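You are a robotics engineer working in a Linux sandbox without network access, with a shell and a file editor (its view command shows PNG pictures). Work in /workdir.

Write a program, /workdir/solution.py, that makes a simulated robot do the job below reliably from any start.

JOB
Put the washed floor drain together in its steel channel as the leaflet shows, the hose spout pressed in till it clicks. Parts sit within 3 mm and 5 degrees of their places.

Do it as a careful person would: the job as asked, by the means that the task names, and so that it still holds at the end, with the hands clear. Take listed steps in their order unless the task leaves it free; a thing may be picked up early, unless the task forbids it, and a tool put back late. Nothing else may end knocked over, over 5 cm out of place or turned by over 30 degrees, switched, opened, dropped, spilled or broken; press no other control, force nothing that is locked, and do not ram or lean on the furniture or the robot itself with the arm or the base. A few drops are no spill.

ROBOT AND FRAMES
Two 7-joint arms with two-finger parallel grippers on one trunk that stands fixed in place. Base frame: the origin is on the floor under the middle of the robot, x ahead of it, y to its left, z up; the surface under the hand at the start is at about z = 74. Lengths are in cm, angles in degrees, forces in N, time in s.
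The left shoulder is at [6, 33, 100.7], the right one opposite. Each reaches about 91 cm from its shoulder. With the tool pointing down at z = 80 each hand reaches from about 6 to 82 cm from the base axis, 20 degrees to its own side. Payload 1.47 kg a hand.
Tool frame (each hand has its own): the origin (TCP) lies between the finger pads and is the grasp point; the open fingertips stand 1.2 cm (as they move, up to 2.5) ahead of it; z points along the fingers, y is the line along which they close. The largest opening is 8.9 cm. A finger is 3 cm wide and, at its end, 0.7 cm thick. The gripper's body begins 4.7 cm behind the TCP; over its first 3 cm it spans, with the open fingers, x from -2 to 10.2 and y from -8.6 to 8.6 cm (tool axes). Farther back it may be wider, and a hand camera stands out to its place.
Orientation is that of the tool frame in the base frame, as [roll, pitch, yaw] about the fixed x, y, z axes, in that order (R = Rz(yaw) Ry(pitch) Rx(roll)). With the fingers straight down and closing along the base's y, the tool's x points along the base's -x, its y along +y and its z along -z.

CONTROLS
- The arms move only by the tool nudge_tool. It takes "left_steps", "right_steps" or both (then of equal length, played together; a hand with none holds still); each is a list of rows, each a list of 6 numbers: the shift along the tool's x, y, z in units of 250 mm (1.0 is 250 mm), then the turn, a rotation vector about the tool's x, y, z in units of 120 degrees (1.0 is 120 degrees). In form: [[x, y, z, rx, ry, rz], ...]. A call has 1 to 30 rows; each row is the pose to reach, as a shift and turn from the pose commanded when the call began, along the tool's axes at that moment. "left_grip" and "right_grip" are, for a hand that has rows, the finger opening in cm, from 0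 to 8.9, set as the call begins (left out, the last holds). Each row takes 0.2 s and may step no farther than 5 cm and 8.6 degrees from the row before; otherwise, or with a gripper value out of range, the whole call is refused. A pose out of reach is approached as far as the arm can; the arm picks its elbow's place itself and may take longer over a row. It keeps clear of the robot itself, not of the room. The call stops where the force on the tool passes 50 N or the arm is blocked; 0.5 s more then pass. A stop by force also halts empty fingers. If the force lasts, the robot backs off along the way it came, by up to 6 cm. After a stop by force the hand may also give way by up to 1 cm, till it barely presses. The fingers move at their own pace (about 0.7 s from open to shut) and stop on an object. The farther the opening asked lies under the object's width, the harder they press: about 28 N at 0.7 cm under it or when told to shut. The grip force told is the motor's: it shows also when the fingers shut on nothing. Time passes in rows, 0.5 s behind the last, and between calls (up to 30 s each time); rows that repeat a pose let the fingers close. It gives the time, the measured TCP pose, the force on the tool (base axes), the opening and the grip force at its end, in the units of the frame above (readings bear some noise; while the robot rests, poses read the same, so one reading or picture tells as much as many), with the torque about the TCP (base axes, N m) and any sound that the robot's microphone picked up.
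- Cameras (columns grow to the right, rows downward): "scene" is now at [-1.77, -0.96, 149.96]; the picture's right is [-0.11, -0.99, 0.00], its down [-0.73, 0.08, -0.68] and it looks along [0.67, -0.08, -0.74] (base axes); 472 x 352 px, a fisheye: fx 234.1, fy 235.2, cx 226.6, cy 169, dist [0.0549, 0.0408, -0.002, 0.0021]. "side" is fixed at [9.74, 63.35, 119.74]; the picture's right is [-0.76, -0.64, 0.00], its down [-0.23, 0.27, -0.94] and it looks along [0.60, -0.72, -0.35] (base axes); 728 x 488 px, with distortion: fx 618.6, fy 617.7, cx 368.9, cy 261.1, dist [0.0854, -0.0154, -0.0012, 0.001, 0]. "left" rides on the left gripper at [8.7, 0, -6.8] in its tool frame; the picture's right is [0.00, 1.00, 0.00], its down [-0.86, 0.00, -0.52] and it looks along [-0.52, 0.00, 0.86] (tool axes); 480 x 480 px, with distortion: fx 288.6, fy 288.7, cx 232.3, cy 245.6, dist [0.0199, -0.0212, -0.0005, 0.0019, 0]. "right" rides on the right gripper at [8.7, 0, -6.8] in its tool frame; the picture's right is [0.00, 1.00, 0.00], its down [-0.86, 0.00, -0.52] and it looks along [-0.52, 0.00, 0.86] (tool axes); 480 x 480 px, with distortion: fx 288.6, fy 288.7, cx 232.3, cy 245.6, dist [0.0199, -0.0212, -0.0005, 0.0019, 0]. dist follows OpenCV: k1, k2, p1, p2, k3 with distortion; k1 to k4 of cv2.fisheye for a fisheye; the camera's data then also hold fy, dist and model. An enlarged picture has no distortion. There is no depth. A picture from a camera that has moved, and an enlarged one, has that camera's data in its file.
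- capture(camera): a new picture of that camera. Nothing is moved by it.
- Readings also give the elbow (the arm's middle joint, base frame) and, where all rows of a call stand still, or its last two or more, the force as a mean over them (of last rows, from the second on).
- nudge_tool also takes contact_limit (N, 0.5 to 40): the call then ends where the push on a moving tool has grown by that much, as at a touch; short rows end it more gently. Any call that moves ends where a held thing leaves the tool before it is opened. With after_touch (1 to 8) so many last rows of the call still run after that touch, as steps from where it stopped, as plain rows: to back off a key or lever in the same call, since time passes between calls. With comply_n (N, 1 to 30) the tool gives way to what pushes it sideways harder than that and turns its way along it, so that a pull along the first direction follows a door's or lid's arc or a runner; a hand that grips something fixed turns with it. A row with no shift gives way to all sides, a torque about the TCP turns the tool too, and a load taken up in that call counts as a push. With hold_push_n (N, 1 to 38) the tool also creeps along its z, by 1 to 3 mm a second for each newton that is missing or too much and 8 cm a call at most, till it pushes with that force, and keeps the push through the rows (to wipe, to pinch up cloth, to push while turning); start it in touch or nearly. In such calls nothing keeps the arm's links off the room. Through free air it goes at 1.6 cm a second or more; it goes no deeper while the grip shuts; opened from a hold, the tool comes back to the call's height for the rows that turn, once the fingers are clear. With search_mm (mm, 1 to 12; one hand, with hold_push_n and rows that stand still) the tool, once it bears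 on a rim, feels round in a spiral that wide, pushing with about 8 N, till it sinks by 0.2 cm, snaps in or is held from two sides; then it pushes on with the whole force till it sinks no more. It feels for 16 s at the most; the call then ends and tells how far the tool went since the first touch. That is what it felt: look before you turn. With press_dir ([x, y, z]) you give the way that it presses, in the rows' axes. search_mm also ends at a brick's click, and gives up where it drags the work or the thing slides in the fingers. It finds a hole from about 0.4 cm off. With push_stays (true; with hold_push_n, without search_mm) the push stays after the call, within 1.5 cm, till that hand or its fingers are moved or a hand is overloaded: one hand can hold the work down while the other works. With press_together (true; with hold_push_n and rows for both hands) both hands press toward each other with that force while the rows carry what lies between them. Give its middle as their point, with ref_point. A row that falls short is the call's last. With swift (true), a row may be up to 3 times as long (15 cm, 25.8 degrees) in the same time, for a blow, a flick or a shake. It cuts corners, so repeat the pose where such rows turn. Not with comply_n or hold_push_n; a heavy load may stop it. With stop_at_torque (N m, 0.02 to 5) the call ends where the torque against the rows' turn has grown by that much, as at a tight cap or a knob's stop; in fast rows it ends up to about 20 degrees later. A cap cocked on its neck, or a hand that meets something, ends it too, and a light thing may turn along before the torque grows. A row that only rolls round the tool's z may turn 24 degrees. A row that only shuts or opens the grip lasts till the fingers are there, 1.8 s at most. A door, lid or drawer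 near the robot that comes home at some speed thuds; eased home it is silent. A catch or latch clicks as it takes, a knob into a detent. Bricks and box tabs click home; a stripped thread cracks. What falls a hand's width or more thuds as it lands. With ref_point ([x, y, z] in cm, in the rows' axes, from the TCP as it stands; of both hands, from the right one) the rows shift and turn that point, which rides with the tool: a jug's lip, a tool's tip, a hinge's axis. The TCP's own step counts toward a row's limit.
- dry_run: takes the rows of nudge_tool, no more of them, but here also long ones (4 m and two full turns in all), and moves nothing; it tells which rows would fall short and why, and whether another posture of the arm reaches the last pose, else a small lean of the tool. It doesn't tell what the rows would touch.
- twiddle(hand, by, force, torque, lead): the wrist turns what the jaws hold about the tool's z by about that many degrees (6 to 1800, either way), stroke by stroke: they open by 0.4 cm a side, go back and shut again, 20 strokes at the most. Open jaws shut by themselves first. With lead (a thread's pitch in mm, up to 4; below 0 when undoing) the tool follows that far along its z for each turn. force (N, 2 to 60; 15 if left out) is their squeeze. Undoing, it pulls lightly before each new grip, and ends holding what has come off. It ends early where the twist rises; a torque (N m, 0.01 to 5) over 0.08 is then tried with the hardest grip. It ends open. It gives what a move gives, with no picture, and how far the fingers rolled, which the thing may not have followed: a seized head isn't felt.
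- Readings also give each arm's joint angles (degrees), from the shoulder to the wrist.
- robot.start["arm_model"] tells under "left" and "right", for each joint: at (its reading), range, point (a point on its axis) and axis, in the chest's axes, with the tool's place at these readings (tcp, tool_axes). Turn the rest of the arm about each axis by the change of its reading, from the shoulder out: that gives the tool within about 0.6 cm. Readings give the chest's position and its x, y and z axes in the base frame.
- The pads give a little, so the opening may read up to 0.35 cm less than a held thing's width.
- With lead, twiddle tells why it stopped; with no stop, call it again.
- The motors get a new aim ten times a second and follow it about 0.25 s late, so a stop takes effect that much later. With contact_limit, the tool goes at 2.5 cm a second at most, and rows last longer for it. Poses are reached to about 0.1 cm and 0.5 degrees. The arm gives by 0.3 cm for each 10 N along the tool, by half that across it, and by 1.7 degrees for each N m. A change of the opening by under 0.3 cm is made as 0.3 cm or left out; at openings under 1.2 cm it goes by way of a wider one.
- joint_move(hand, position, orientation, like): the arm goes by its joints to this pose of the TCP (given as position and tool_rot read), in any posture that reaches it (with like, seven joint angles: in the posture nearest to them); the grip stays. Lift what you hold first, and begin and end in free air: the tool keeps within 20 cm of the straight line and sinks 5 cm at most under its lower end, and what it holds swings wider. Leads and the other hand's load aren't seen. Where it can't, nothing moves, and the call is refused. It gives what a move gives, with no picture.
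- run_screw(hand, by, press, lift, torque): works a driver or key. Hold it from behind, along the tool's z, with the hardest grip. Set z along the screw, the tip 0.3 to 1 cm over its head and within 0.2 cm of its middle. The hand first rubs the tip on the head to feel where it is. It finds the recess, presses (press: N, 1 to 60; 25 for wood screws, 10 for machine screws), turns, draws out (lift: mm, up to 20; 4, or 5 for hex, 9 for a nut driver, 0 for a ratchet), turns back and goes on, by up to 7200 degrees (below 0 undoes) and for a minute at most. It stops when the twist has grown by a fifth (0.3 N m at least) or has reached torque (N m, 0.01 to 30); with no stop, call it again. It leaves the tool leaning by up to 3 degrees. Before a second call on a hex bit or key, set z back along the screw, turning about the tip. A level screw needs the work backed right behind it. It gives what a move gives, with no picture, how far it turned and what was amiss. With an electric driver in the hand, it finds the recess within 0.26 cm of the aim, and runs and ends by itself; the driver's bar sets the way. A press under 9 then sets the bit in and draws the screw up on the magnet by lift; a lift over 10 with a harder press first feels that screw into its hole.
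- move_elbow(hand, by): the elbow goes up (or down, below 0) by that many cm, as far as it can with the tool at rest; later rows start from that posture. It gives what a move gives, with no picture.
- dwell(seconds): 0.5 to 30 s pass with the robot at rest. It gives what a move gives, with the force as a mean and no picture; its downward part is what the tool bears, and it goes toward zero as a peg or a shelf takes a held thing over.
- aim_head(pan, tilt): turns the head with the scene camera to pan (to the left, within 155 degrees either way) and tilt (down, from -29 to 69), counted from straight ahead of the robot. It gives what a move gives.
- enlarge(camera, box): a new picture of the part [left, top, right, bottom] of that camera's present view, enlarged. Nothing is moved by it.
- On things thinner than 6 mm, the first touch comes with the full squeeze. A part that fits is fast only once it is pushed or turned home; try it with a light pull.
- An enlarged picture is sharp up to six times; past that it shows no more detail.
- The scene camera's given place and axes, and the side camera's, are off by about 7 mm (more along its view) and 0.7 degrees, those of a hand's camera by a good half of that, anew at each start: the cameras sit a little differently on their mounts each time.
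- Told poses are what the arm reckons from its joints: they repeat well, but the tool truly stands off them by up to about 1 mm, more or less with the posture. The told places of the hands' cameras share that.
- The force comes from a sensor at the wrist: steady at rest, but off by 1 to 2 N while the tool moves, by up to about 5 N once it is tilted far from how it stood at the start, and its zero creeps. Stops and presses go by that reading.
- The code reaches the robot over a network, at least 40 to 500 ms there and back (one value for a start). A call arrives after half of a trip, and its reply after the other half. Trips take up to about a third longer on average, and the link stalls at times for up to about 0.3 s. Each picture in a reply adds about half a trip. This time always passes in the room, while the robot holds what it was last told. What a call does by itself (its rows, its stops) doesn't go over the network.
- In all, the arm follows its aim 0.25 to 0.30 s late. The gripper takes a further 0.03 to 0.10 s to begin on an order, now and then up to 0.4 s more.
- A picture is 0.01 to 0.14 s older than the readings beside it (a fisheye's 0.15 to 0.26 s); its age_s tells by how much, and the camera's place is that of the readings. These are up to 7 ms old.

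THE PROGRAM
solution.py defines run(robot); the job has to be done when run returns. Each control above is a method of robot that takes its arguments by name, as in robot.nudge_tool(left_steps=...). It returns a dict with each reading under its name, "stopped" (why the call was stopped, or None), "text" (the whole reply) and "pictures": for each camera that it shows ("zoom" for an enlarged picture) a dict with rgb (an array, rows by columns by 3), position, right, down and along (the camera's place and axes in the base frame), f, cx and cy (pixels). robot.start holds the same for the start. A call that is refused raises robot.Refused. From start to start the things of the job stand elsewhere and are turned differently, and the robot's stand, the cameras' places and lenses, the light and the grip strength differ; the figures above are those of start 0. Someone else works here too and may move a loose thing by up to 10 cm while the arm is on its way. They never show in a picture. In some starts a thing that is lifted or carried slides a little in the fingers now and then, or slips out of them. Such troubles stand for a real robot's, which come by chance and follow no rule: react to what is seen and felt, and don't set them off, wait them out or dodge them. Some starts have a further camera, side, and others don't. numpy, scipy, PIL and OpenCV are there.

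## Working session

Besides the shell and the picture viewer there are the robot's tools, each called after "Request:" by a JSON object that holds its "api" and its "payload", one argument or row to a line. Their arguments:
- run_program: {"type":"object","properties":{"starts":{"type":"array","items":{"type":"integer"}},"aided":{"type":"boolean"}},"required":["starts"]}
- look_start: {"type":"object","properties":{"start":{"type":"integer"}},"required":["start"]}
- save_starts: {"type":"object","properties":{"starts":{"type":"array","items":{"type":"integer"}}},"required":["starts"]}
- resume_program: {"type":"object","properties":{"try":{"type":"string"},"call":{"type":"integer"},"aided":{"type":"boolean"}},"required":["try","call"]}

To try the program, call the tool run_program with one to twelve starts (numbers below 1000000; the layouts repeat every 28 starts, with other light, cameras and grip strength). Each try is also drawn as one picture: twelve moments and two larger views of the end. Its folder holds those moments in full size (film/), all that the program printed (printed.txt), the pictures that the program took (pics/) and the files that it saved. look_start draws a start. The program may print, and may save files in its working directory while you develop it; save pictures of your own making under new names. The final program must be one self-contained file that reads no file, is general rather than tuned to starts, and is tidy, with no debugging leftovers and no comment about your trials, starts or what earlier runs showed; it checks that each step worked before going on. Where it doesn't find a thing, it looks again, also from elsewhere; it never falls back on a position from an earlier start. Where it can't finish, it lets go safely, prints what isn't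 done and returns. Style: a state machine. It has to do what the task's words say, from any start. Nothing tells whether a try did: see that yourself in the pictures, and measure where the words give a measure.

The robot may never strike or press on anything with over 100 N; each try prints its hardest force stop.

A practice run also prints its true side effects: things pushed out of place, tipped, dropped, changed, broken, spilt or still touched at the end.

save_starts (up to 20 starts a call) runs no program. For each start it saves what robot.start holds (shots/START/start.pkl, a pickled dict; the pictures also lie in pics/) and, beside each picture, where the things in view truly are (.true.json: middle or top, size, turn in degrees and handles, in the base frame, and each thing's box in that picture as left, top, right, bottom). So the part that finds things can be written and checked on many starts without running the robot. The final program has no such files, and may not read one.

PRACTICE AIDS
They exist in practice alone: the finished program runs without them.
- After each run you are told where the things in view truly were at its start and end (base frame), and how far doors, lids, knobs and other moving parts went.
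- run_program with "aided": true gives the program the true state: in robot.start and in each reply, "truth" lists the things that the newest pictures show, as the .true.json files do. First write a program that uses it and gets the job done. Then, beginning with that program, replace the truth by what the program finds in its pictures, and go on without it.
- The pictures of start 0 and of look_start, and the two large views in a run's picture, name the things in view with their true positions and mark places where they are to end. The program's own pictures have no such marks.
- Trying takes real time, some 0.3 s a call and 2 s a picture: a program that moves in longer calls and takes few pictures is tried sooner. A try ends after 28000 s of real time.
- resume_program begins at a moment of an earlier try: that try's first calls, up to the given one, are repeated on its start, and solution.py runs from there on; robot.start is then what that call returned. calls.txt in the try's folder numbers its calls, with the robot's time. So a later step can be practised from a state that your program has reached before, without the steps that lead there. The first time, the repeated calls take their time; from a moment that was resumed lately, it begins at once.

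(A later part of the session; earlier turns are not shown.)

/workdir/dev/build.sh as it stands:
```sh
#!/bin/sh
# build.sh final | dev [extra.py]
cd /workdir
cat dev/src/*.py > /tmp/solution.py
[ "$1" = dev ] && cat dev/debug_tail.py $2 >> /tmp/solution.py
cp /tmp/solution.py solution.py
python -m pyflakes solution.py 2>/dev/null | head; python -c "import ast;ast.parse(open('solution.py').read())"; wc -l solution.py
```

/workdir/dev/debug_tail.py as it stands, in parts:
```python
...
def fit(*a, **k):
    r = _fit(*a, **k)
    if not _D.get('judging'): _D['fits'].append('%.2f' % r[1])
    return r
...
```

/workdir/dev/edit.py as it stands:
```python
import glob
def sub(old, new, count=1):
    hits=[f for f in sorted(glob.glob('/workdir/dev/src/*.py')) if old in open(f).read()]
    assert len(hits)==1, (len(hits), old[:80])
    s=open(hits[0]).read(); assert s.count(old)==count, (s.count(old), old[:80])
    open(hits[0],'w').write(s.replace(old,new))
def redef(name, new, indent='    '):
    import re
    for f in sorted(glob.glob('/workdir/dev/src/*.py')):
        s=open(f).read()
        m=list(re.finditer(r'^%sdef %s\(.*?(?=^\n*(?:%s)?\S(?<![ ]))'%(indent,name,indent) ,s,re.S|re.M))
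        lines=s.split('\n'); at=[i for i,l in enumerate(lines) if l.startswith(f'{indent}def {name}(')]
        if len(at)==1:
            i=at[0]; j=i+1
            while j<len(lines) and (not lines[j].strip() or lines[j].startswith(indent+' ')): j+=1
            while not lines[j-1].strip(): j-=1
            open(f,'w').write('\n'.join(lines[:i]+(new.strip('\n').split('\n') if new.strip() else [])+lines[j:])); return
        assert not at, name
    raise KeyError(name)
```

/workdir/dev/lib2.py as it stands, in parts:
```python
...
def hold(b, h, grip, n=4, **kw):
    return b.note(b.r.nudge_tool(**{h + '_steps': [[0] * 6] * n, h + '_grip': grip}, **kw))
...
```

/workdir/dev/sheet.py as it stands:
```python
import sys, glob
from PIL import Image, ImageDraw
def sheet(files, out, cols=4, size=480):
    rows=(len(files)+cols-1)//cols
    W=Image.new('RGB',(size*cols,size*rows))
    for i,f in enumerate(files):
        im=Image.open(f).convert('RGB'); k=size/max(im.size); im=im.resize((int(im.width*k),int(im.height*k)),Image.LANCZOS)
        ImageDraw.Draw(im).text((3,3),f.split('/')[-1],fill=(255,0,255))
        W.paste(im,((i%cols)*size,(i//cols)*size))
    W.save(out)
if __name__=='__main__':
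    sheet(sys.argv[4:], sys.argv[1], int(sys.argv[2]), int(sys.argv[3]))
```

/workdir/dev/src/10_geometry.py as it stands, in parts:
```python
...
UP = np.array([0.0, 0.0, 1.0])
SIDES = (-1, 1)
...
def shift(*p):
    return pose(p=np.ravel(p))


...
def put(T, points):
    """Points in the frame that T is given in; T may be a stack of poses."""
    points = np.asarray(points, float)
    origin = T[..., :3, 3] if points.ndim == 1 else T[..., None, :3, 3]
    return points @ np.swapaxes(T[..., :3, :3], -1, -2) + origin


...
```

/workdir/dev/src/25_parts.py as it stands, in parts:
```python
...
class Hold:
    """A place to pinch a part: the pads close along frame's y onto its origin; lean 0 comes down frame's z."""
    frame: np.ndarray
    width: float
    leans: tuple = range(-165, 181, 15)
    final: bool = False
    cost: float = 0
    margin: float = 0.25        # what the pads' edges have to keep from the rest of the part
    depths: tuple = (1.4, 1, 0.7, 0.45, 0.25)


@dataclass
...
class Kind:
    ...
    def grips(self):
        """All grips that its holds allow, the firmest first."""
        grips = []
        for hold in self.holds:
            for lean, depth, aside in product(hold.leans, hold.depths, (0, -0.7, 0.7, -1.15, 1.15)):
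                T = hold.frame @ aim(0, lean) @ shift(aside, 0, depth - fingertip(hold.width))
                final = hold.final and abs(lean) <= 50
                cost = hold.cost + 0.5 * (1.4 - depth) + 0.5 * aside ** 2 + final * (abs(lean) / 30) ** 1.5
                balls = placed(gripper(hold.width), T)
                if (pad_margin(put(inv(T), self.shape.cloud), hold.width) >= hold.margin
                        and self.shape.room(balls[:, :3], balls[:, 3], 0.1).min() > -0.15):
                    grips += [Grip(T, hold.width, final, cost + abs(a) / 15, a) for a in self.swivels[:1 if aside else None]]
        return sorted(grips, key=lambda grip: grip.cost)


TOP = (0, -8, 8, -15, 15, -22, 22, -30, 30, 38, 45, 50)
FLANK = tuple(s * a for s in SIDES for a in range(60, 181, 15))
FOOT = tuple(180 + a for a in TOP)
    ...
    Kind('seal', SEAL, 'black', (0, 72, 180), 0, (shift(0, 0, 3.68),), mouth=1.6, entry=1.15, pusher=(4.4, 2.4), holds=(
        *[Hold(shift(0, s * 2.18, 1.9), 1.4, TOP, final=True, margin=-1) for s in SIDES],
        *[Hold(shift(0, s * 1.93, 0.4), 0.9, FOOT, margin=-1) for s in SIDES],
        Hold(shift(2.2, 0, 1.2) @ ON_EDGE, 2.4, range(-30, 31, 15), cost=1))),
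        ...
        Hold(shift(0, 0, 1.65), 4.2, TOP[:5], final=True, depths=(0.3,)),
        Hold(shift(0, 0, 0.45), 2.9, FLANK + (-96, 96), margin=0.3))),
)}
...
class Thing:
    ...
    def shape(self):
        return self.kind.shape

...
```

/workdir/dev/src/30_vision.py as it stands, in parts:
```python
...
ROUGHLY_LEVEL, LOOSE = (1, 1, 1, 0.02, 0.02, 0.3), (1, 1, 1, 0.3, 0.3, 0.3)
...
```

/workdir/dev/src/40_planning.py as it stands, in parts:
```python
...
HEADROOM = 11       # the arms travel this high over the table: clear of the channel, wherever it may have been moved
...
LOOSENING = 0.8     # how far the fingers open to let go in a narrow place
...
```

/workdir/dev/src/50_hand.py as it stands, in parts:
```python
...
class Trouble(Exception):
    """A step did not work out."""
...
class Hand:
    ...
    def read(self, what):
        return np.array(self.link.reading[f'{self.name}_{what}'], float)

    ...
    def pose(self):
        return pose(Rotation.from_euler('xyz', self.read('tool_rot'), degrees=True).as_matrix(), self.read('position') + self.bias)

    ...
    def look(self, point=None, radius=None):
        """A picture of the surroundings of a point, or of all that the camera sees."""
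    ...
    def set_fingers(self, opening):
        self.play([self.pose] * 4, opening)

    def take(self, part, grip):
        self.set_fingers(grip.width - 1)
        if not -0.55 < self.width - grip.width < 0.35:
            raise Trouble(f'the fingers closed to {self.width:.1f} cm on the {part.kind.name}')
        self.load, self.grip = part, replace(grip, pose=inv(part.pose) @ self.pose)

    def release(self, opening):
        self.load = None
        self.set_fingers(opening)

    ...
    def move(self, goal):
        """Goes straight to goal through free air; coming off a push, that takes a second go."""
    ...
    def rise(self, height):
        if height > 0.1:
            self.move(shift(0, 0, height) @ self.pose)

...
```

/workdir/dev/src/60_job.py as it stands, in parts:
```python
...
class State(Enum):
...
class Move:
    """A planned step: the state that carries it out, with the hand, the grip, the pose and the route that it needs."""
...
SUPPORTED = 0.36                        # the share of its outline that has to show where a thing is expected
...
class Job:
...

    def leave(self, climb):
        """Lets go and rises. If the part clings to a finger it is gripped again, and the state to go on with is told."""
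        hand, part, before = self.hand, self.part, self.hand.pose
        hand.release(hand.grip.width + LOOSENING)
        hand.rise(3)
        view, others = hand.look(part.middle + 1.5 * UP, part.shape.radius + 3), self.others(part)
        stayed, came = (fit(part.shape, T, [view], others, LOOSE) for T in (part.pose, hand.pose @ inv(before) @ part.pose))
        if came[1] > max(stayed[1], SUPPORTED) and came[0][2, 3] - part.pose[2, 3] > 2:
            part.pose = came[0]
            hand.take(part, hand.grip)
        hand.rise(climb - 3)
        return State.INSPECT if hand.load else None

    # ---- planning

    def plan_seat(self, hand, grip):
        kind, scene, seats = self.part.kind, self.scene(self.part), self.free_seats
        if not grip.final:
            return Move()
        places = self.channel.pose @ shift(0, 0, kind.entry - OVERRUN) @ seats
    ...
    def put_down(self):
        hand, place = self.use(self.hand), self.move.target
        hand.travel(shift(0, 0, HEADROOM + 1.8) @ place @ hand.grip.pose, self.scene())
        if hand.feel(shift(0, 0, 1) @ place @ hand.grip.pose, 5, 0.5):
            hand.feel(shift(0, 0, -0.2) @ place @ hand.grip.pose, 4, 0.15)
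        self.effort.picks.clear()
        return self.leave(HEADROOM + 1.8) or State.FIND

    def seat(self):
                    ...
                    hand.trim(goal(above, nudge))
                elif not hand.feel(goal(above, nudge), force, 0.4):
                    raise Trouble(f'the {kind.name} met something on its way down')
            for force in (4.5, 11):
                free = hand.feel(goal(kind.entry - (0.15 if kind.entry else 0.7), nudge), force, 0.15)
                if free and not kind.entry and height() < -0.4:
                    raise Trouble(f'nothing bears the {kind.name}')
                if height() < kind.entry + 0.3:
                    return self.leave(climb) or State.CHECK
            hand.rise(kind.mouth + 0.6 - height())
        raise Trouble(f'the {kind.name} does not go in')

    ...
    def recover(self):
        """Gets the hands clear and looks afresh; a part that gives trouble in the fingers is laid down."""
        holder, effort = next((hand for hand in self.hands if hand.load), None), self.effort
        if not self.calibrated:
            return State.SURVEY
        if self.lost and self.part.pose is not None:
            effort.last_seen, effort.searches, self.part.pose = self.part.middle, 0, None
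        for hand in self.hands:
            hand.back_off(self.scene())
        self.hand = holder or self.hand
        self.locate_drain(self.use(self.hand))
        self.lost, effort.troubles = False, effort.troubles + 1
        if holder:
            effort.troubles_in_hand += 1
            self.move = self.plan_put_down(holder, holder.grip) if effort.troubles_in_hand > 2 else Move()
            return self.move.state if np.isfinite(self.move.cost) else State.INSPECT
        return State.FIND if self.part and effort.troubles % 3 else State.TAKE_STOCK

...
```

```bash
cd /workdir; cat > /tmp/e.py <<'EOF'
exec(open('dev/edit.py').read())
sub("""    depths: tuple = (1.4, 1, 0.7, 0.45, 0.25)
""","""    depths: tuple = (1.4, 1, 0.7, 0.45, 0.25)
    asides: tuple = (0, -0.7, 0.7, -1.15, 1.15)
""")
sub("product(hold.leans, hold.depths, (0, -0.7, 0.7, -1.15, 1.15))","product(hold.leans, hold.depths, hold.asides)")
sub("1.4, TOP, final=True, margin=-1) for s in SIDES]","1.4, TOP, final=True, margin=-1, asides=(0,)) for s in SIDES]")
sub("0.9, FOOT, margin=-1) for s in SIDES]","0.9, FOOT, margin=-1, asides=(0,)) for s in SIDES]")
sub("""        Hold(shift(0, 0, 0.45), 2.9, FLANK + (-96, 96), margin=0.3))),""",
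"""        Hold(shift(0, 0, 1.55), 4.2, FLANK, depths=(1.4, 1, 0.7), asides=(0, -0.7, 0.7)),
        Hold(shift(0, 0, 0.45), 2.9, FLANK + (-96, 96), cost=1.5, margin=0.3, depths=(1.4, 1)))),""")
redef('leave', '''
    def leave(self, climb):
        """Lets go and rises; a part that clings to a finger is gripped again."""
        hand, part = self.hand, self.part
        hand.release(hand.grip.width + LOOSENING)
        inward = put(inv(hand.grip.pose), part.shape.middle)[1]
        if abs(inward) > 1.5 and not part.kind.spin:
            hand.move(hand.pose @ shift(0, np.sign(inward) * LOOSENING / 2, 0))
            hand.set_fingers(hand.grip.width + 2 * LOOSENING)
        before = hand.pose
        hand.rise(3)
        view, others = hand.look(part.middle + 1.5 * UP, part.shape.radius + 3), self.others(part)
        stayed, came = (fit(part.shape, T, [view], others, LOOSE) for T in (part.pose, hand.pose @ inv(before) @ part.pose))
        if came[1] > max(stayed[1], SUPPORTED) and came[0][2, 3] - part.pose[2, 3] > 2:
            part.pose = hand.pose @ inv(hand.grip.pose)
            hand.take(part, hand.grip)
            raise Trouble(f'the {part.kind.name} clings to a finger')
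        hand.rise(climb - 3)
''')
sub("""        return self.leave(HEADROOM + 1.8) or State.FIND""","""        self.leave(HEADROOM + 1.8)
        return State.FIND""")
sub("""                    return self.leave(climb) or State.CHECK""","""                    self.leave(climb)
                    return State.CHECK""")
sub("if effort.troubles_in_hand > 2 else Move()","if effort.troubles_in_hand % 3 == 0 else Move()")
EOF
python /tmp/e.py; (python dev/t4.py 0 1 2 3 4 5 6 > /tmp/a.txt & python dev/t4.py 7 8 9 10 11 12 13 > /tmp/b.txt; wait); cat /tmp/a.txt /tmp/b.txt
```

```text
{'leaflet': 0, 'channel': 0, 'seal': 263, 'odour trap': 1385, 'dip tube': 1076, 'hair basket': 843, 'hair comb': 3511, 'grate': 1208, 'hose spout': 191}
 0 | seal r 3.0 l8 w1.4 t1.7  1s | trap l 0.4 l0 w5.4 t4.2  1s | tube l 0.6 l8 w5.2 t3.8  1s | sket l 0.4 l0 w5.4 t0.4  1s | comb r 0.3 l0 w1.4 t0.7  0s | comb r 0.4 l0 w1.4 t0.7  0s | rate r 3.9 l38 w4.0 t1.5  2s | pout r 5.4 l1 w4.2 t1.9 HAND_OVER 4s
 1 | seal l 0.4 l0 w1.4 t0.9  1s | trap l 0.4 l0 w5.4 t4.2  1s | tube l 0.6 l8 w5.2 t3.8  1s | sket l 1.1 l15 w5.4 t0.7  2s | comb r 0.3 l0 w1.4 t0.7  0s | comb l 0.4 l0 w1.4 t0.7  0s | rate r 2.4 l30 w4.0 t1.2  2s | pout l 6.2 l21 w4.2 t1.9 HAND_OVER 7s
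 2 | seal l 0.4 l0 w1.4 t0.9  1s | trap l 0.4 l0 w5.4 t4.2  1s | tube l 0.4 l0 w5.2 t3.8  1s | sket l 0.4 l0 w5.4 t0.4  0s | comb r 3.4 l30 w1.4 t1.3  1s | comb r 0.2 l0 w1.4 t0.7  0s | rate r 5.8 l45 w4.0 t1.6  2s | pout r 5.4 l2 w4.2 t1.9 HAND_OVER 5s
 3 | seal l 1.1 l15 w1.4 t1.2  4s | trap l 0.5 l0 w5.4 t4.2  1s | tube l 0.5 l0 w5.2 t3.8  1s | sket l 0.4 l0 w5.4 t0.4  0s | comb r 0.2 l0 w1.4 t0.7  0s | comb r 1.2 l0 w1.4 t0.7  1s | rate r 0.6 l8 w4.0 t1.0  1s | pout r 5.4 l1 w4.2 t1.9 HAND_OVER 4s
 4 | seal l 0.4 l0 w1.4 t0.9  2s | trap l 0.7 l8 w5.4 t4.5  2s | tube l 0.4 l0 w5.2 t3.8  1s | sket l 0.5 l0 w5.4 t0.4  1s | comb l 2.2 l15 w1.4 t1.0  2s | comb r 2.9 l30 w1.4 t1.3  1s | rate r 0.7 l8 w4.0 t1.0  1s | pout r 5.4 l1 w4.2 t1.9 HAND_OVER 5s
 5 | seal l 0.6 l0 w1.4 t0.9  3s | trap l 0.4 l0 w5.4 t4.2  1s | tube l 0.4 l0 w5.2 t3.8  1s | sket l 0.8 l8 w5.4 t0.7  2s | comb r 0.2 l0 w1.4 t0.7  0s | comb r 0.6 l8 w1.4 t0.7  0s | rate r 2.8 l30 w4.0 t1.2  2s | pout r 5.5 l31 w4.2 t2.5 HAND_OVER 6s
 6 | seal l 0.7 l8 w1.4 t1.2  3s | trap l 0.7 l8 w5.4 t4.5  2s | tube l 0.5 l8 w5.2 t3.8  1s | sket l 0.8 l8 w5.4 t0.4  1s | comb r 0.3 l0 w1.4 t0.7  0s | comb l 2.0 l22 w1.4 t1.1  1s | rate r 0.9 l15 w4.0 t1.0  1s | pout r 5.4 l1 w4.2 t1.9 HAND_OVER 4s
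{'leaflet': 0, 'channel': 0, 'seal': 263, 'odour trap': 1385, 'dip tube': 1076, 'hair basket': 843, 'hair comb': 3511, 'grate': 1208, 'hose spout': 191}
 7 | seal r 0.4 l0 w1.4 t0.9  2s | trap l 0.5 l0 w5.4 t4.2  1s | tube l 0.4 l0 w5.2 t3.8  0s | sket l 0.7 l0 w5.4 t0.4  1s | comb l 0.8 l8 w1.4 t0.9  1s | comb l 0.2 l0 w1.4 t0.7  0s | rate r 1.5 l22 w4.0 t1.2  2s | pout r 5.5 l1 w4.2 t1.9 HAND_OVER 5s
 8 | seal r 0.5 l0 w1.4 t0.9  2s | trap l 0.7 l8 w5.4 t4.5  2s | tube r 1.0 l15 w5.2 t4.0  4s | sket l 0.8 l8 w5.4 t0.4  1s | comb r 0.4 l0 w1.4 t0.7  0s | comb l 2.8 l22 w1.4 t1.1  3s | rate r 1.5 l22 w4.0 t1.2  1s | pout l 5.9 l15 w4.2 t1.8 HAND_OVER 6s
 9 | seal l 0.4 l0 w1.4 t0.9  1s | trap l 0.7 l8 w5.4 t4.5  2s | tube l 0.4 l0 w5.2 t3.8  0s | sket l 0.7 l0 w5.4 t0.4  1s | comb r 0.2 l0 w1.4 t0.7  0s | comb r 2.0 l30 w1.4 t1.3  2s | rate r 1.5 l22 w4.0 t1.2  1s | pout l 5.5 l14 w4.2 t1.5 HAND_OVER 6s
10 | seal l 0.8 l8 w1.4 t1.2  3s | trap l 0.4 l0 w5.4 t4.2  1s | tube l 0.4 l0 w5.2 t3.8  0s | sket l 0.7 l0 w5.4 t0.4  1s | comb r 0.2 l0 w1.4 t0.7  0s | comb l 0.3 l0 w1.4 t0.7  0s | rate r 2.2 l22 w4.0 t1.2  2s | pout r 5.7 l1 w4.2 t1.9 HAND_OVER 4s
11 | seal l 0.5 l0 w1.4 t0.9  1s | trap l 0.4 l0 w5.4 t4.2  1s | tube l 0.5 l8 w5.2 t3.8  1s | sket r 1.7 l22 w5.4 t0.9  2s | comb r 0.2 l0 w1.4 t0.7  0s | comb r 0.7 l0 w1.4 t0.7  0s | rate r 0.9 l15 w4.0 t1.0  1s | pout r 5.7 l1 w4.2 t1.9 HAND_OVER 4s
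12 | seal l 0.4 l0 w1.4 t0.9  2s | trap l 0.9 l8 w5.4 t4.5  2s | tube l 0.5 l0 w5.2 t3.8  1s | sket l 0.5 l0 w5.4 t0.4  1s | comb r 0.2 l0 w1.4 t0.7  0s | comb r 0.4 l0 w1.4 t0.7  0s | rate r 2.8 l30 w4.0 t1.2  2s | pout r 5.4 l1 w4.2 t1.9 HAND_OVER 3s
13 | seal l 2.3 l22 w1.4 t1.5  2s | trap l 0.7 l8 w5.4 t4.5  2s | tube l 1.0 l15 w5.2 t4.0  2s | sket l 0.4 l0 w5.4 t0.4  0s | comb r 0.2 l0 w1.4 t0.7  0s | comb r 0.6 l0 w1.4 t0.7  0s | rate r 3.9 l30 w4.0 t1.2  2s | pout r 5.7 l1 w4.2 t1.9 HAND_OVER 5s
```

```bash
cd /workdir; dev/build.sh dev
```

```text
1990 solution.py
```

Request:
{"api": "run_program", "payload": {
  "starts": [8,9,10,11],
  "aided": true
}}

```text
start 8: the program ran to its end; ended at 1084 s after 485 calls; force stops 0; side effects: none; picture: runs/022_start8/film.png
truly, at the start (base frame, cm): drain channel middle [64.3, -6.5, 79.3], turned -153.0 degrees; drain seal middle [57.7, 12.1, 75.2], turned 127.0 degrees; odour trap middle [62.7, 24.1, 76.7], turned 22.0 degrees; dip tube middle [47.8, 28.4, 76.4], turned 96.0 degrees; hair basket middle [75.0, 14.3, 75.4], turned 2.0 degrees; hair comb middle [64.5, -31.4, 75.1], turned 6.0 degrees; hair comb middle [44.4, -30.7, 75.1], turned -75.0 degrees; drain grate middle [84.2, -37.3, 75.0], turned -143.0 degrees; hose spout middle [48.2, -24.5, 75.8], turned -98.0 degrees
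truly, at the end (base frame, cm): drain channel middle [64.3, -6.5, 79.3], turned -153.0 degrees; drain seal middle [64.4, -6.5, 78.9], turned 134.0 degrees; odour trap middle [64.4, -6.5, 78.3], turned -48.0 degrees; dip tube middle [64.4, -6.4, 79.4], turned 102.0 degrees; hair basket middle [64.4, -6.4, 82.4], turned -83.0 degrees; hair comb middle [56.5, -10.5, 82.6], turned 27.0 degrees; hair comb middle [72.3, -2.7, 82.6], turned -153.0 degrees; drain grate middle [66.2, -8.0, 85.7], turned -155.0 degrees; hose spout middle [48.2, -24.5, 75.8], turned -98.0 degrees
PICK: the seal has slipped out of the fingers
The seal sits within 0.4 mm and 0.3 degrees of its place.
The odour trap sits within 0.9 mm and 0.3 degrees of its place.
The dip tube sits within 0.5 mm and 0.4 degrees of its place.
The hair basket sits within 1.4 mm and 0.5 degrees of its place.
The hair comb sits within 0.8 mm and 1.3 degrees of its place.
The hair comb sits within 1.3 mm and 1.6 degrees of its place.
SEAT: the grate has slipped out of the fingers
RECOVER: the channel does not show
RECOVER: the channel does not show
RECOVER: the channel does not show
RECOVER: the channel does not show
^^^^^^^^^
SystemError: dev abort: the channel does not show

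real 1158 s, calls 485, pictures 140

start 9: the program ran to its end; ended at 892 s after 415 calls; force stops 0; side effects: none; picture: runs/022_start9/film.png
truly, at the start (base frame, cm): drain channel middle [53.2, 15.9, 79.3], turned -95.0 degrees; drain seal middle [65.1, 47.9, 75.2], turned 133.0 degrees; odour trap middle [73.6, 20.7, 76.7], turned -75.0 degrees; dip tube middle [60.5, 38.7, 76.4], turned 13.0 degrees; hair basket middle [72.0, 12.1, 75.4], turned 136.0 degrees; hair comb middle [66.2, -5.2, 75.1], turned -110.0 degrees; hair comb middle [64.0, -19.7, 75.1], turned -10.0 degrees; drain grate middle [82.7, -18.1, 75.0], turned -85.0 degrees; hose spout middle [54.4, -20.2, 75.8], turned 99.0 degrees
truly, at the end (base frame, cm): drain channel middle [53.2, 15.9, 79.3], turned -95.0 degrees; drain seal middle [53.2, 15.9, 78.9], turned 137.0 degrees; odour trap middle [53.2, 15.9, 78.3], turned -78.0 degrees; dip tube middle [53.2, 15.9, 79.4], turned 18.0 degrees; hair basket middle [53.2, 15.9, 82.4], turned 131.0 degrees; hair comb middle [52.5, 7.2, 82.6], turned -95.0 degrees; hair comb middle [53.8, 24.7, 82.6], turned 85.0 degrees; drain grate middle [53.2, 16.0, 85.0], turned -95.0 degrees; hose spout middle [53.2, 16.0, 87.7], turned 71.0 degrees
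The seal sits within 0.5 mm and 0.1 degrees of its place.
The odour trap sits within 0.6 mm and 0.2 degrees of its place.
The dip tube sits within 0.6 mm and 0.2 degrees of its place.
The hair basket sits within 0.5 mm and 0.4 degrees of its place.
The hair comb sits within 0.7 mm and 0.7 degrees of its place.
The hair comb sits within 1.0 mm and 0.6 degrees of its place.
The grate sits within 0.2 mm and 0.4 degrees of its place.
The hose spout sits within 0.9 mm and 0.2 degrees of its place.
The drain is put together.
real 1038 s, calls 415, pictures 125

start 10: the program ran to its end; ended at 830 s after 398 calls; force stops 0; side effects: none; picture: runs/022_start10/film.png
truly, at the start (base frame, cm): drain channel middle [49.3, 10.6, 79.3], turned 6.0 degrees; drain seal middle [70.1, 3.2, 75.2], turned -93.0 degrees; odour trap middle [70.6, 19.6, 76.7], turned 72.0 degrees; dip tube middle [55.5, 35.9, 76.4], turned 155.0 degrees; hair basket middle [50.6, 25.1, 75.4], turned 153.0 degrees; hair comb middle [60.9, -7.9, 75.1], turned -6.0 degrees; hair comb middle [47.9, -20.9, 75.1], turned -32.0 degrees; drain grate middle [85.5, -23.8, 75.0], turned 2.0 degrees; hose spout middle [71.6, -9.9, 75.8], turned 22.0 degrees
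truly, at the end (base frame, cm): drain channel middle [49.3, 10.6, 79.3], turned 6.0 degrees; drain seal middle [49.4, 10.6, 78.9], turned -90.0 degrees; odour trap middle [49.3, 10.6, 78.4], turned 42.0 degrees; dip tube middle [49.4, 10.6, 79.4], turned 159.0 degrees; hair basket middle [49.4, 10.6, 82.5], turned 114.0 degrees; hair comb middle [40.5, 9.8, 82.6], turned 6.0 degrees; hair comb middle [58.1, 11.4, 82.6], turned 6.0 degrees; drain grate middle [49.4, 10.6, 85.0], turned 6.0 degrees; hose spout middle [49.4, 10.6, 87.7], turned -69.0 degrees
The seal sits within 0.6 mm and 0.3 degrees of its place.
The odour trap sits within 0.4 mm and 0.3 degrees of its place.
The dip tube sits within 0.3 mm and 0.4 degrees of its place.
The hair basket sits within 1.1 mm and 0.3 degrees of its place.
The hair comb sits within 1.2 mm and 0.8 degrees of its place.
The hair comb sits within 0.9 mm and 0.7 degrees of its place.
The grate sits within 0.7 mm and 0.6 degrees of its place.
The hose spout sits within 0.4 mm and 0.1 degrees of its place.
The drain is put together.
real 990 s, calls 398, pictures 122

start 11: the program ran to its end; ended at 1106 s after 443 calls; force stops 0; side effects: none; picture: runs/022_start11/film.png
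truly, at the start (base frame, cm): drain channel middle [58.6, 3.0, 79.3], turned -88.0 degrees; drain seal middle [52.9, 27.5, 75.2], turned 63.0 degrees; odour trap middle [61.8, 36.6, 76.7], turned 26.0 degrees; dip tube middle [73.5, 19.4, 76.4], turned 157.0 degrees; hair basket middle [76.9, -0.1, 75.4], turned 18.0 degrees; hair comb middle [45.0, -0.1, 75.1], turned -24.0 degrees; hair comb middle [52.2, -21.9, 75.1], turned 143.0 degrees; drain grate middle [80.1, -30.9, 75.0], turned -77.0 degrees; hose spout middle [58.9, -43.5, 75.8], turned -60.0 degrees
truly, at the end (base frame, cm): drain channel middle [58.7, 3.0, 79.3], turned -88.0 degrees; drain seal middle [58.7, 3.0, 78.9], turned 50.0 degrees; odour trap middle [58.7, 3.0, 78.4], turned 16.0 degrees; dip tube middle [58.7, 3.1, 79.4], turned 148.0 degrees; hair basket middle [58.7, 3.1, 82.5], turned -67.0 degrees; hair comb middle [58.3, 11.8, 82.6], turned 92.0 degrees; hair comb middle [59.1, -5.7, 82.6], turned 92.0 degrees; drain grate middle [58.7, 3.0, 85.0], turned -88.0 degrees; hose spout middle [58.7, 3.0, 87.7], turned -97.0 degrees
The seal sits within 0.5 mm and 0.9 degrees of its place.
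The odour trap sits within 0.3 mm and 1.0 degrees of its place.
The dip tube sits within 0.2 mm and 0.8 degrees of its place.
The hair basket sits within 1.1 mm and 0.4 degrees of its place.
PICK: the hair comb is not where it was
The hair comb sits within 0.7 mm and 0.3 degrees of its place.
The hair comb sits within 0.5 mm and 0.2 degrees of its place.
The grate sits within 0.8 mm and 0.4 degrees of its place.
The hose spout sits within 1.3 mm and 0.2 degrees of its place.
The drain is put together.
real 1192 s, calls 443, pictures 133
```

```bash
cd /workdir; grep -n "FIND grate" runs/022_start8/log.txt | head -2; awk '/^REVIEW/{f=1} f' runs/022_start8/log.txt | cut -c1-200 | head -90
```

```text
472:FIND grate real 950 call 390
REVIEW grate real 938 call 384
  c385 nudge l n5 t848 [63.88 10.73 99.2 ] F [0.  0.2 0.6] w 2.19 0.1 q [-19  27  33  93  34  61 -96] 
  c386 move_ l n0 t849 [63.86 10.7  99.21] F [0.3 0.2 0.6] w 2.19 0.1 q [-19  27  33  92  34  61 -96] 
    v110 0.28 0.55 J1.06 J1.70 0.55  | hannel e[ 0.09 -0.29 -0.04] tilt 0/0 | grate e[ 0.27  0.34 -0.06] tilt 0/0
  c388 nudge l n11 t854 [51.09  1.03 97.33] F [-0.1  0.4  0.2] w 2.19 0.1 q [ 18  10  22 107 -13  56   4] 
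  c389 nudge l n10 t857 [ 42.32  -6.96 106.08] F [-0.7 -0.2 -0.7] w 2.19 0.0 q [ 31  -5  28 119 -47  50  86] 
    v111 0.52 0.52 J1.67 J1.67 0.52 0.57 0.58 0.53 0.59  | hannel e[ 0.09 -0.26 -0.02] tilt 0/0 | grate e[ 0.27  0.34 -0.06] tilt 0/0
FIND grate real 950 call 390
  c391 nudge l n12 t862 [ 48.68  27.61 107.63] F [-0.8  0.5 -0.6] w 2.19 0.1 q [ 17 -21   3 127 -30  63  37] 
  c392 nudge l n11 t865 [ 30.07  49.94 108.04] F [-0.3  0.1 -0.5] w 2.19 0.1 q [  9 -58 -30 139 -23  80 -10] 
  c393 move_ l n0 t866 [ 30.08  49.91 108.01] F [-0.4  0.2 -0.5] w 2.19 0.0 q [-31 -47  -8 140   3  75 -37] 
  c394 nudge r n8 t870 [ 54.31 -46.86 104.78] F [-0.6 -0.5  0. ] w 2.19 0.0 q [  3 -11 -27 123  32  50 -67] 
  c395 nudge r n7 t873 [ 67.25 -46.97  93.81] F [-1.2 -0.2 -0.1] w 2.19 0.1 q [   2   20  -25  109   70   44 -101] 
    v112 0.55 J1.95  | hannel e[ 0.09 -0.26 -0.02] tilt 0/0 | grate e[ 0.15 -0.13 -0.06] tilt 0/0
  c397 nudge r n12 t877 [ 75.33 -36.62  90.51] F [-1.  -0.1  0.1] w 2.19 0.1 q [  12   37  -23   83   30   48 -121] 
  c398 nudge r n11 t880 [ 83.91 -29.75  91.36] F [-1.   0.2  0. ] w 2.19 0.1 q [  21   54  -28   59    5   46 -144] 
    v113 0.48 J1.69  | hannel e[ 0.09 -0.26 -0.02] tilt 0/0 | grate e[ 0.07 -0.22  0.08] tilt 0/0
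PLAN grate real 964 call 399
  -> PICK right cost 1.52 grip [ 0.57 -0.57  3.38] lean 22 w 4
PICK grate real 967 call 399
  c400 nudge r n10 t886 [ 83.67 -32.21  91.25] F [-0.8  0.6  0.2] w 5.79 0.1 q [ 21  56 -35  57  21  50 -92] 
  c401 move_ r n0 t888 [ 83.64 -32.22  91.17] F [-0.8  0.3  0.2] w 5.79 0.0 q [ 17  54 -26  58  12  48 -88] 
  c402 nudge r n9 t890 [ 83.5  -34.97  92.6 ] F [-1.   0.1  0.3] w 5.79 0.1 q [ 15  55 -31  54  23  54 -39] 
  c403 nudge r n9 t893 [ 83.42 -36.99  90.12] F [-0.5  0.   0.2] w 5.79 0.1 q [ 14  57 -33  56  30  52  -6] 
  c404 move_ r n0 t894 [ 83.44 -37.08  90.09] F [-0.9  0.3  0.4] w 5.79 0.1 q [ 11  55 -26  56  23  51  -4] 
    v114 0.54  | hannel e[ 0.09 -0.26 -0.02] tilt 0/0 | grate e[ 0.09 -0.22  0.07] tilt 0/0
  c406 nudge r n20 L6 t899 [ 83.46 -37.03  80.43] F [-0.8  0.2  0.3] w 5.79 0.1 q [ 10  62 -23  60  25  40  -6] 
    v115 0.47  | hannel e[ 0.09 -0.26 -0.02] tilt 0/0 | grate e[ 0.07 -0.21  0.07] tilt 0/0
  c408 nudge r n11 L6 t902 [ 83.43 -37.04  77.4 ] F [-0.8  0.1  0.1] w 5.79 0.0 q [ 10  64 -22  60  26  37  -6] 
    v116 0.41  | hannel e[ 0.09 -0.26 -0.02] tilt 0/0 | grate e[ 0.05 -0.2   0.06] tilt 0/0
  c410 nudge r n2 t904 [ 83.42 -37.05  77.37] F [-0.9  0.3  0. ] w 5.79 0.0 q [ 10  65 -22  60  25  38  -6] 
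  c411 nudge r n4 t906 [ 83.42 -37.03  77.36] F [-0.8  0.2  0.2] w 3.87 23.0 q [ 10  65 -22  60  26  38  -6] 
  c412 nudge r n6 L12 t907 [ 83.4  -37.02  79.36] F [-0.4 -0.1 -2.8] w 3.87 23.2 q [ 10  63 -22  60  25  39  -6] 
  c413 nudge r n7 t910 [ 83.42 -37.03  90.08] F [-0.7  0.3 -2.7] w 3.87 23.1 q [ 10  55 -24  56  22  51  -4] 
INSPECT grate real 987 call 413
  -> SEAT right cost 0.49 grip [-0.6   0.58  3.47] lean 22 w 4
    v117 0.51  | hannel e[ 0.09 -0.26 -0.02] tilt 0/0 | grate e[ 0.09 -0.17 -0.06] tilt 0/0
SEAT grate real 988 call 414
  c415 nudge l n10 t914 [ 51.87  31.02 106.19] F [-0.5 -0.6  0. ] w 2.19 0.0 q [ -1 -15  -8 125  32  60 -71] 
  c416 nudge l n9 t917 [59.35 10.16 99.27] F [ 0.2 -0.6  0.4] w 2.19 0.0 q [ 11   8   1 114  55  50 -98] 
    v118 0.26 0.29 0.52 J0.97 J1.07 J1.63 0.52  | hannel e[ 0.12 -0.23 -0.04] tilt 0/0 | grate e[ 0.09 -0.16 -0.09] tilt 0/0
  c418 nudge l n10 t923 [ 50.67  -0.97 101.22] F [-0.2  0.5  0.1] w 2.19 0.1 q [  23    8    9  104   19   58 -112] 
  c419 nudge l n10 t925 [ 45.89  -6.8  106.34] F [-0.6  0.3 -1.1] w 2.19 0.1 q [  34    9   16   94  -15   69 -125] 
    v119 0.51 0.51 J1.35 J1.35 0.51 0.55  | hannel e[ 0.11 -0.2  -0.01] tilt 0/0 | grate e[ 0.09 -0.25 -0.09] tilt 0/0
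  c421 nudge l n12 t931 [ 50.54  22.2  109.43] F [-1.2  0.6 -0.3] w 2.19 0.0 q [ 16 -12   1 112  -8  71 -93] 
  c422 nudge l n11 t934 [ 41.41  41.93 109.77] F [-0.8  0.4 -0.6] w 2.19 0.0 q [ -1 -30 -10 126  -6  74 -60] 
  c423 nudge l n11 t936 [ 30.07  50.03 108.02] F [-0.7  0.  -0.5] w 2.19 0.1 q [-20 -48 -14 140  -3  75 -31] 
  c424 move_ l n0 t937 [ 30.08  50.02 108.  ] F [-0.7 -0.1 -0.6] w 2.19 0.0 q [-30 -47  -8 140   3  75 -37] 
  c425 nudge r n11 t940 [ 73.03 -17.1   92.36] F [-0.7 -0.1 -2.7] w 3.84 23.3 q [ 40  39 -33  81  14  50  26] 
  c426 move_ r n0 t942 [ 73.06 -17.12  92.36] F [-0.8  0.  -2.7] w 3.84 23.5 q [ 35  37 -26  82   7  49  30] 
  c427 nudge r n10 t944 [63.72 -6.12 92.57] F [-0.3 -0.1  0.4] w 2.97 0.1 q [ 55  27 -30  98  -5  44  51] row 8 (right hand): the held thing left the tool; the commanded pose is now the measured o
  TROUBLE the grate has slipped out of the fingers
RECOVER grate real 1030 call 427
  c428 nudge r n11 t948 [ 65.86 -13.73 103.45] F [-0.4 -0.3  0.1] w 2.97 0.1 q [ 36  37 -32  58  18  89  84] 
    v120 0.16 0.14 0.21 J0.91 J0.75 J1.33 0.21  | hannel e[ 0.11 -0.2  -0.01] tilt 0/0
  c430 nudge r n8 t953 [ 52.67 -11.21 106.6 ] F [-0.5  0.2 -0.1] w 2.97 0.1 q [ 63  -7 -28 114 -31  59  82] 
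  c431 nudge r n7 t955 [ 42.34  -6.42 105.98] F [-0.8  0.4  0. ] w 2.97 0.0 q [ 68 -28 -17 140 -58  50  83] 
    v121 0.21 0.25 J1.14 J1.16 0.25  | hannel e[ 0.11 -0.2  -0.01] tilt 0/0
  c433 nudge r n12 t961 [ 54.76  -3.61 108.71] F [-0.7  0.2 -0.1] w 2.97 0.0 q [ 64  11 -28  90 -19  72 -21] 
  c434 nudge r n12 t964 [ 60.26  -0.02 103.47] F [-0.6 -0.8  0.2] w 2.97 0.0 q [ 40  37 -16  56   9  89 -92] 
    v122 0.16 0.17 0.25 J0.69 J0.97 J1.08 0.25  | hannel e[ 0.11 -0.2  -0.01] tilt 0/0
  c436 nudge r n7 t969 [ 60.52 -15.09  96.79] F [-1.2 -1.2 -0.6] w 2.97 0.0 q [  15   25  -15   90   45   80 -114] 
  c437 nudge r n7 t971 [ 58.51 -26.93  94.14] F [-1.2 -1.6 -0.8] w 2.97 0.1 q [   2   15  -18  117   70   74 -129] 
  TROUBLE the channel does not show
    v123 0.17 0.29 J1.28 J1.59 0.29  | hannel e[ 0.11 -0.2  -0.01] tilt 0/0
RECOVER grate real 1057 call 438
  c439 nudge r n4 t975 [ 59.42 -23.39  99.3 ] F [-1.1 -1.1 -0.9] w 2.97 0.1 q [  10    8  -16  113   54   64 -108] 
    v124 0.16 0.28 J1.12 J1.38 0.28  | hannel e[ 0.11 -0.2  -0.01] tilt 0/0
  c441 nudge r n8 t979 [ 58.02 -10.87 100.4 ] F [-0.3 -1.2 -0.4] w 2.97 0.0 q [  21   17   -8   92   26   73 -114] 
  c442 nudge r n8 t981 [ 57.52  -2.59 103.44] F [-0.5 -0.2  0.2] w 2.97 0.0 q [  35   26   -7   72    3   83 -121] 
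    v125 0.16 0.27 J0.77 J1.13 0.27  | hannel e[ 0.11 -0.2  -0.01] tilt 0/0
  c444 nudge r n10 t987 [ 60.36  -4.08 103.64] F [-0.4 -0.1  0.3] w 2.97 0.0 q [ 41  27 -16  71   2  80 -60] 
  c445 nudge r n10 t989 [ 63.4   -5.94 104.09] F [-0.5 -0.4  0.2] w 2.97 0.1 q [ 47  31 -28  68   6  78   0] 
  c446 nudge r n10 t992 [ 65.7   -7.48 104.68] F [-0.5 -0.3  0.2] w 2.97 0.0 q [ 51  33 -37  68   8  74  49] 
  c447 move_ r n0 t993 [ 65.73  -7.48 104.71] F [-0.5  0.   0.2] w 2.97 0.2 q [ 46  31 -28  68   2  74  52] 
    v126 0.26 0.17 0.19 J0.73 J0.75 J1.10 0.20  | hannel e[ 0.11 -0.2  -0.01] tilt 0/0
  c449 nudge r n8 t998 [ 63.59 -15.15 101.47] F [-0.3  0.3 -0.1] w 2.97 0.1 q [ 41  22 -32  85  18  70  81] 
  c450 nudge r n7 t1001 [ 60.69 -18.54 100.8 ] F [-0.2 -0.6 -0.4] w 2.97 0.1 q [ 41  15 -36  97  24  67 103] 
  TROUBLE the channel does not show
    v127 0.24 0.28 J1.26 J1.48 0.28  | hannel e[ 0.11 -0.2  -0.01] tilt 0/0
RECOVER grate real 1083 call 451
  c452 nudge r n5 t1004 [ 63.99 -13.93 103.4 ] F [-0.6 -0.3 -0.3] w 2.97 0.1 q [ 39  32 -32  67  16  86 100] 
    v128 0.13 0.22 0.22 J0.78 J1.06 J1.27 0.22  | hannel e[ 0.11 -0.2  -0.01] tilt 0/0
  c454 nudge r n8 t1010 [ 51.67  -7.14 104.01] F [-0.9 -0.1  0. ] w 2.97 0.1 q [ 67   5 -28 104 -25  69  96] 
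  c455 nudge r n8 t1012 [ 43.07  -0.74 106.03] F [-0.7  0.5  0.1] w 2.97 0.1 q [ 75 -10 -16 122 -52  64  97] 
    v129 0.25 0.25 0.27 J1.20 J1.20 J1.08 0.25  | hannel e[ 0.11 -0.2  -0.01] tilt 0/0
  c457 nudge r n9 t1018 [ 53.89  -2.08 104.95] F [-0.4  0.1  0.6] w 2.97 0.1 q [ 64  13 -29  92 -12  69  10] 
  c458 nudge r n9 t1020 [ 64.47  -4.55 104.65] F [-0.2 -0.3 -0.3] w 2.97 0.0 q [ 34  29 -18  68  22  76 -60] 
    v130 0.15 0.23 J0.83 J1.07 0.23  | hannel e[ 0.11 -0.2  -0.01] tilt 0/0
  c460 nudge r n8 t1025 [55.48 -1.43 98.64] F [-0.3  0.1  0.2] w 2.97 0.1 q [ 50  19 -15  92 -10  66 -76] 
```

```bash
cd /workdir; awk '/^PICK seal/{f=1} /^INSPECT seal/{f=0} f' runs/022_start8/log.txt | cut -c1-200 | head -50; ls runs/022_start8 | tail -30
```

```text
PICK seal real 280 call 94
  c95 nudge l n10 t240 [ 50.12  37.35 103.5 ] F [ 0.4 -0.2  0.2] w 8.88 0.1 q [ -9  -8  -1 116   9  71  11] 
  c96 nudge l n10 t242 [ 30.    49.96 108.  ] F [ 0.1 -0.6  0. ] w 8.88 0.0 q [-17 -49 -16 140  -5  75 -28] 
  c97 move_ l n0 t244 [ 30.03  49.95 107.99] F [-0.3 -0.4  0. ] w 8.88 0.1 q [-28 -48 -10 140   1  75 -35] 
  c98 nudge r n10 t246 [ 54.03 -33.63 109.61] F [ 0.4 -0.4  0.7] w 3.24 0.2 q [ -8  -6   7 104  -1  74   2] 
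  c99 nudge r n9 t249 [ 61.73 -10.42 101.4 ] F [ 0.  -0.2  0.6] w 3.24 0.1 q [ 10  23  17  81 -10  73  28] 
  c100 nudge r n9 t251 [57.57 10.16 90.15] F [ 0.  -0.5  0.1] w 3.24 0.1 q [ 30  46  18  62 -13  73  45] 
    v22 0.67  | hannel e[ 0.11 -0.22 -0.04] tilt 0/0 | seal e[-0.04 -0.17 -0.12] tilt 0/0
  c102 nudge r n20 L6 t256 [57.62 10.14 80.22] F [ 0.3 -0.5  0.7] w 3.24 0.0 q [ 30  52  16  68 -14  61  46] 
    v23 0.61  | hannel e[ 0.11 -0.22 -0.04] tilt 0/0 | seal e[-0.05 -0.24 -0.12] tilt 0/0
  c104 nudge r n10 L6 t259 [57.62 10.   77.19] F [-0.2 -0.5  0.2] w 3.24 0.1 q [ 29  55  17  69 -17  58  47] 
    v24 0.58  | hannel e[ 0.11 -0.22 -0.04] tilt 0/0 | seal e[-0.06 -0.23 -0.12] tilt 0/0
  c106 nudge r n4 t261 [57.63 10.   77.24] F [-0.2 -0.6  0.5] w 1.35 23.0 q [ 29  55  17  69 -17  58  47] 
  c107 nudge r n6 L12 t263 [57.69 10.   79.29] F [-0.3 -0.5  0.2] w 1.35 22.9 q [ 29  53  18  69 -16  60  46] 
  c108 nudge r n7 t265 [57.6  10.02 90.16] F [ 0.  -0.6  0.2] w 0.45 0.0 q [ 29  47  18  62 -14  74  45] row 7 (right hand): the held thing left the tool; the commanded pose is now the measured o
  TROUBLE the seal has slipped out of the fingers
RECOVER seal real 304 call 108
  c109 nudge r n13 t270 [ 65.94 -13.7  103.38] F [ 0.2 -0.2  0.4] w 0.45 0.1 q [16 34  3 59 -1 87 93] 
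    v25 0.18 0.15 0.44 J0.66 J0.77 J1.81 0.44  | hannel e[ 0.11 -0.2  -0.06] tilt 0/0
  c111 nudge r n13 t276 [ 43.06  -0.87 105.97] F [-0.3  0.1  0.5] w 0.45 0.0 q [ 42 -10  14 124 -48  60  94] 
    v26 0.46 0.46 0.46 J2.02 J2.02 J2.02 0.46 0.45  | hannel e[ 0.08 -0.2  -0.12] tilt 0/0
FIND seal real 319 call 112
SEARCH seal real 319 call 112
  c113 nudge r n10 t281 [ 45.29 -30.89 106.57] F [0.2 0.2 0.8] w 0.45 0.0 q [ 29 -26 -10 130 -31  71  42] 
  c114 nudge r n9 t283 [ 29.92 -49.64 108.  ] F [0.3 0.1 0.3] w 0.45 0.0 q [ 20 -65 -34 138 -30  85  -2] 
  c115 move_ r n0 t285 [ 29.97 -49.59 108.  ] F [0.  0.1 0.4] w 0.45 0.0 q [-18 -50 -15 140  -5  75 -29] 
  c116 nudge l n11 t289 [ 54.72  31.18 102.08] F [0.4 0.2 0.6] w 8.88 0.1 q [ -5  -2   7 112   1  66 -44] 
  c117 nudge l n11 t292 [58.72  7.19 89.87] F [0.5 0.4 0. ] w 8.88 0.1 q [ 11  27  18  94  -9  61 -44] 
    v27 0.62 0.27 0.38 0.62 0.28 0.39 J2.34 J1.55 J1.92 J2.34 J1.56 J1.91  | hannel e[ 0.08 -0.2  -0.12] tilt 0/0 | seal e[-0.06 -0.16 -0.06] tilt 0/0
FIND seal real 331 call 118
  c119 nudge l n7 t298 [56.9   5.58 90.25] F [0.3 0.8 0.4] w 8.88 0.0 q [ 22  37  11  74 -10  84 -10] 
    v28 0.62 0.25 0.25 0.62 0.22 0.21 J2.45 J1.68 J1.82 J2.45 J1.61 J1.56  | hannel e[ 0.08 -0.2  -0.12] tilt 0/0 | seal e[-0.04 -0.19 -0.07] tilt 0/0
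  c121 nudge l n8 t302 [56.5   5.28 89.88] F [0.2 0.5 1.4] w 8.88 0.2 q [22 33  6 82  4 76 30] 
  c122 nudge l n8 t305 [57.02  5.7  90.26] F [0.7 0.1 1.6] w 8.88 0.1 q [22 29  1 89 14 69 62] 
    v29 0.63 0.63 0.29 0.18 J2.47 J2.47 J1.87 J1.09  | hannel e[ 0.08 -0.2  -0.12] tilt 0/0 | seal e[-0.04 -0.17 -0.12] tilt 0/0
PLAN seal real 345 call 123
  -> PICK right cost 0.45 grip [ 0.   -2.18  3.4 ] lean 0 w 1.4
PICK seal real 348 call 123
  c124 nudge l n11 t312 [ 51.55  34.4  104.16] F [ 0.4 -0.5  1.4] w 8.88 0.0 q [  2  -7  -9 113  11  72  14] 
  c125 nudge l n11 t315 [ 29.99  49.97 107.9 ] F [0.  0.1 0.9] w 8.88 0.1 q [-10 -51 -21 140 -10  76 -24] 
  c126 move_ l n0 t316 [ 30.03  49.97 107.9 ] F [ 0.3 -0.6  0.6] w 8.88 0.0 q [-31 -47  -8 140   3  75 -37] 
  c127 nudge r n13 t320 [ 58.23 -25.49 105.63] F [-0.6 -0.2  0.2] w 3.15 0.1 q [  6   5   4  98  -3  71 -34] 
  c128 nudge r n13 t323 [58.86  5.42 89.98] F [-0.2 -0.6  0.4] w 3.15 0.1 q [ 27  41  15  70 -11  70 -34] 
    v30 0.65  | hannel e[ 0.08 -0.2  -0.12] tilt 0/0 | seal e[-0.07 -0.25 -0.12] tilt 0/0
  c130 nudge r n20 L6 t328 [58.89  5.45 80.27] F [ 0.1 -0.4  0.6] w 3.15 0.1 q [ 26  47  14  76 -12  58 -33] 
    v31 0.62  | hannel e[ 0.08 -0.2  -0.12] tilt 0/0 | seal e[-0.08 -0.25 -0.12] tilt 0/0
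  c132 nudge r n11 L6 t331 [58.83  5.54 77.2 ] F [-0.2 -0.6  0.7] w 3.15 0.1 q [ 27  50  14  77 -13  54 -33] 
    v32 0.61  | hannel e[ 0.08 -0.2  -0.12] tilt 0/0 | seal e[-0.08 -0.28 -0.12] tilt 0/0
  c134 nudge r n2 t332 [58.87  5.44 77.33] F [-0.2 -0.4  0.5] w 3.15 0.1 q [ 26  50  14  77 -13  54 -33] 
  c135 nudge r n4 t334 [58.98  5.46 77.37] F [ 0.1 -0.3  1.4] w 1.35 27.0 q [ 26  50  14  77 -13  54 -33] 
v125.jpg
v125.pkl
v126.jpg
v126.pkl
v127.jpg
v127.pkl
v128.jpg
v128.pkl
v129.jpg
v129.pkl
v130.jpg
v130.pkl
v131.jpg
v131.pkl
v132.jpg
v132.pkl
v133.jpg
v133.pkl
v134.jpg
v134.pkl
v135.jpg
v135.pkl
v136.jpg
v136.pkl
v137.jpg
v137.pkl
v138.jpg
v138.pkl
v139.jpg
v139.pkl
```

```bash
cd /workdir; python dev/sheet.py /tmp/s.png 3 400 runs/022_start8/v12[0-5].jpg
```

```text
(no output)
```

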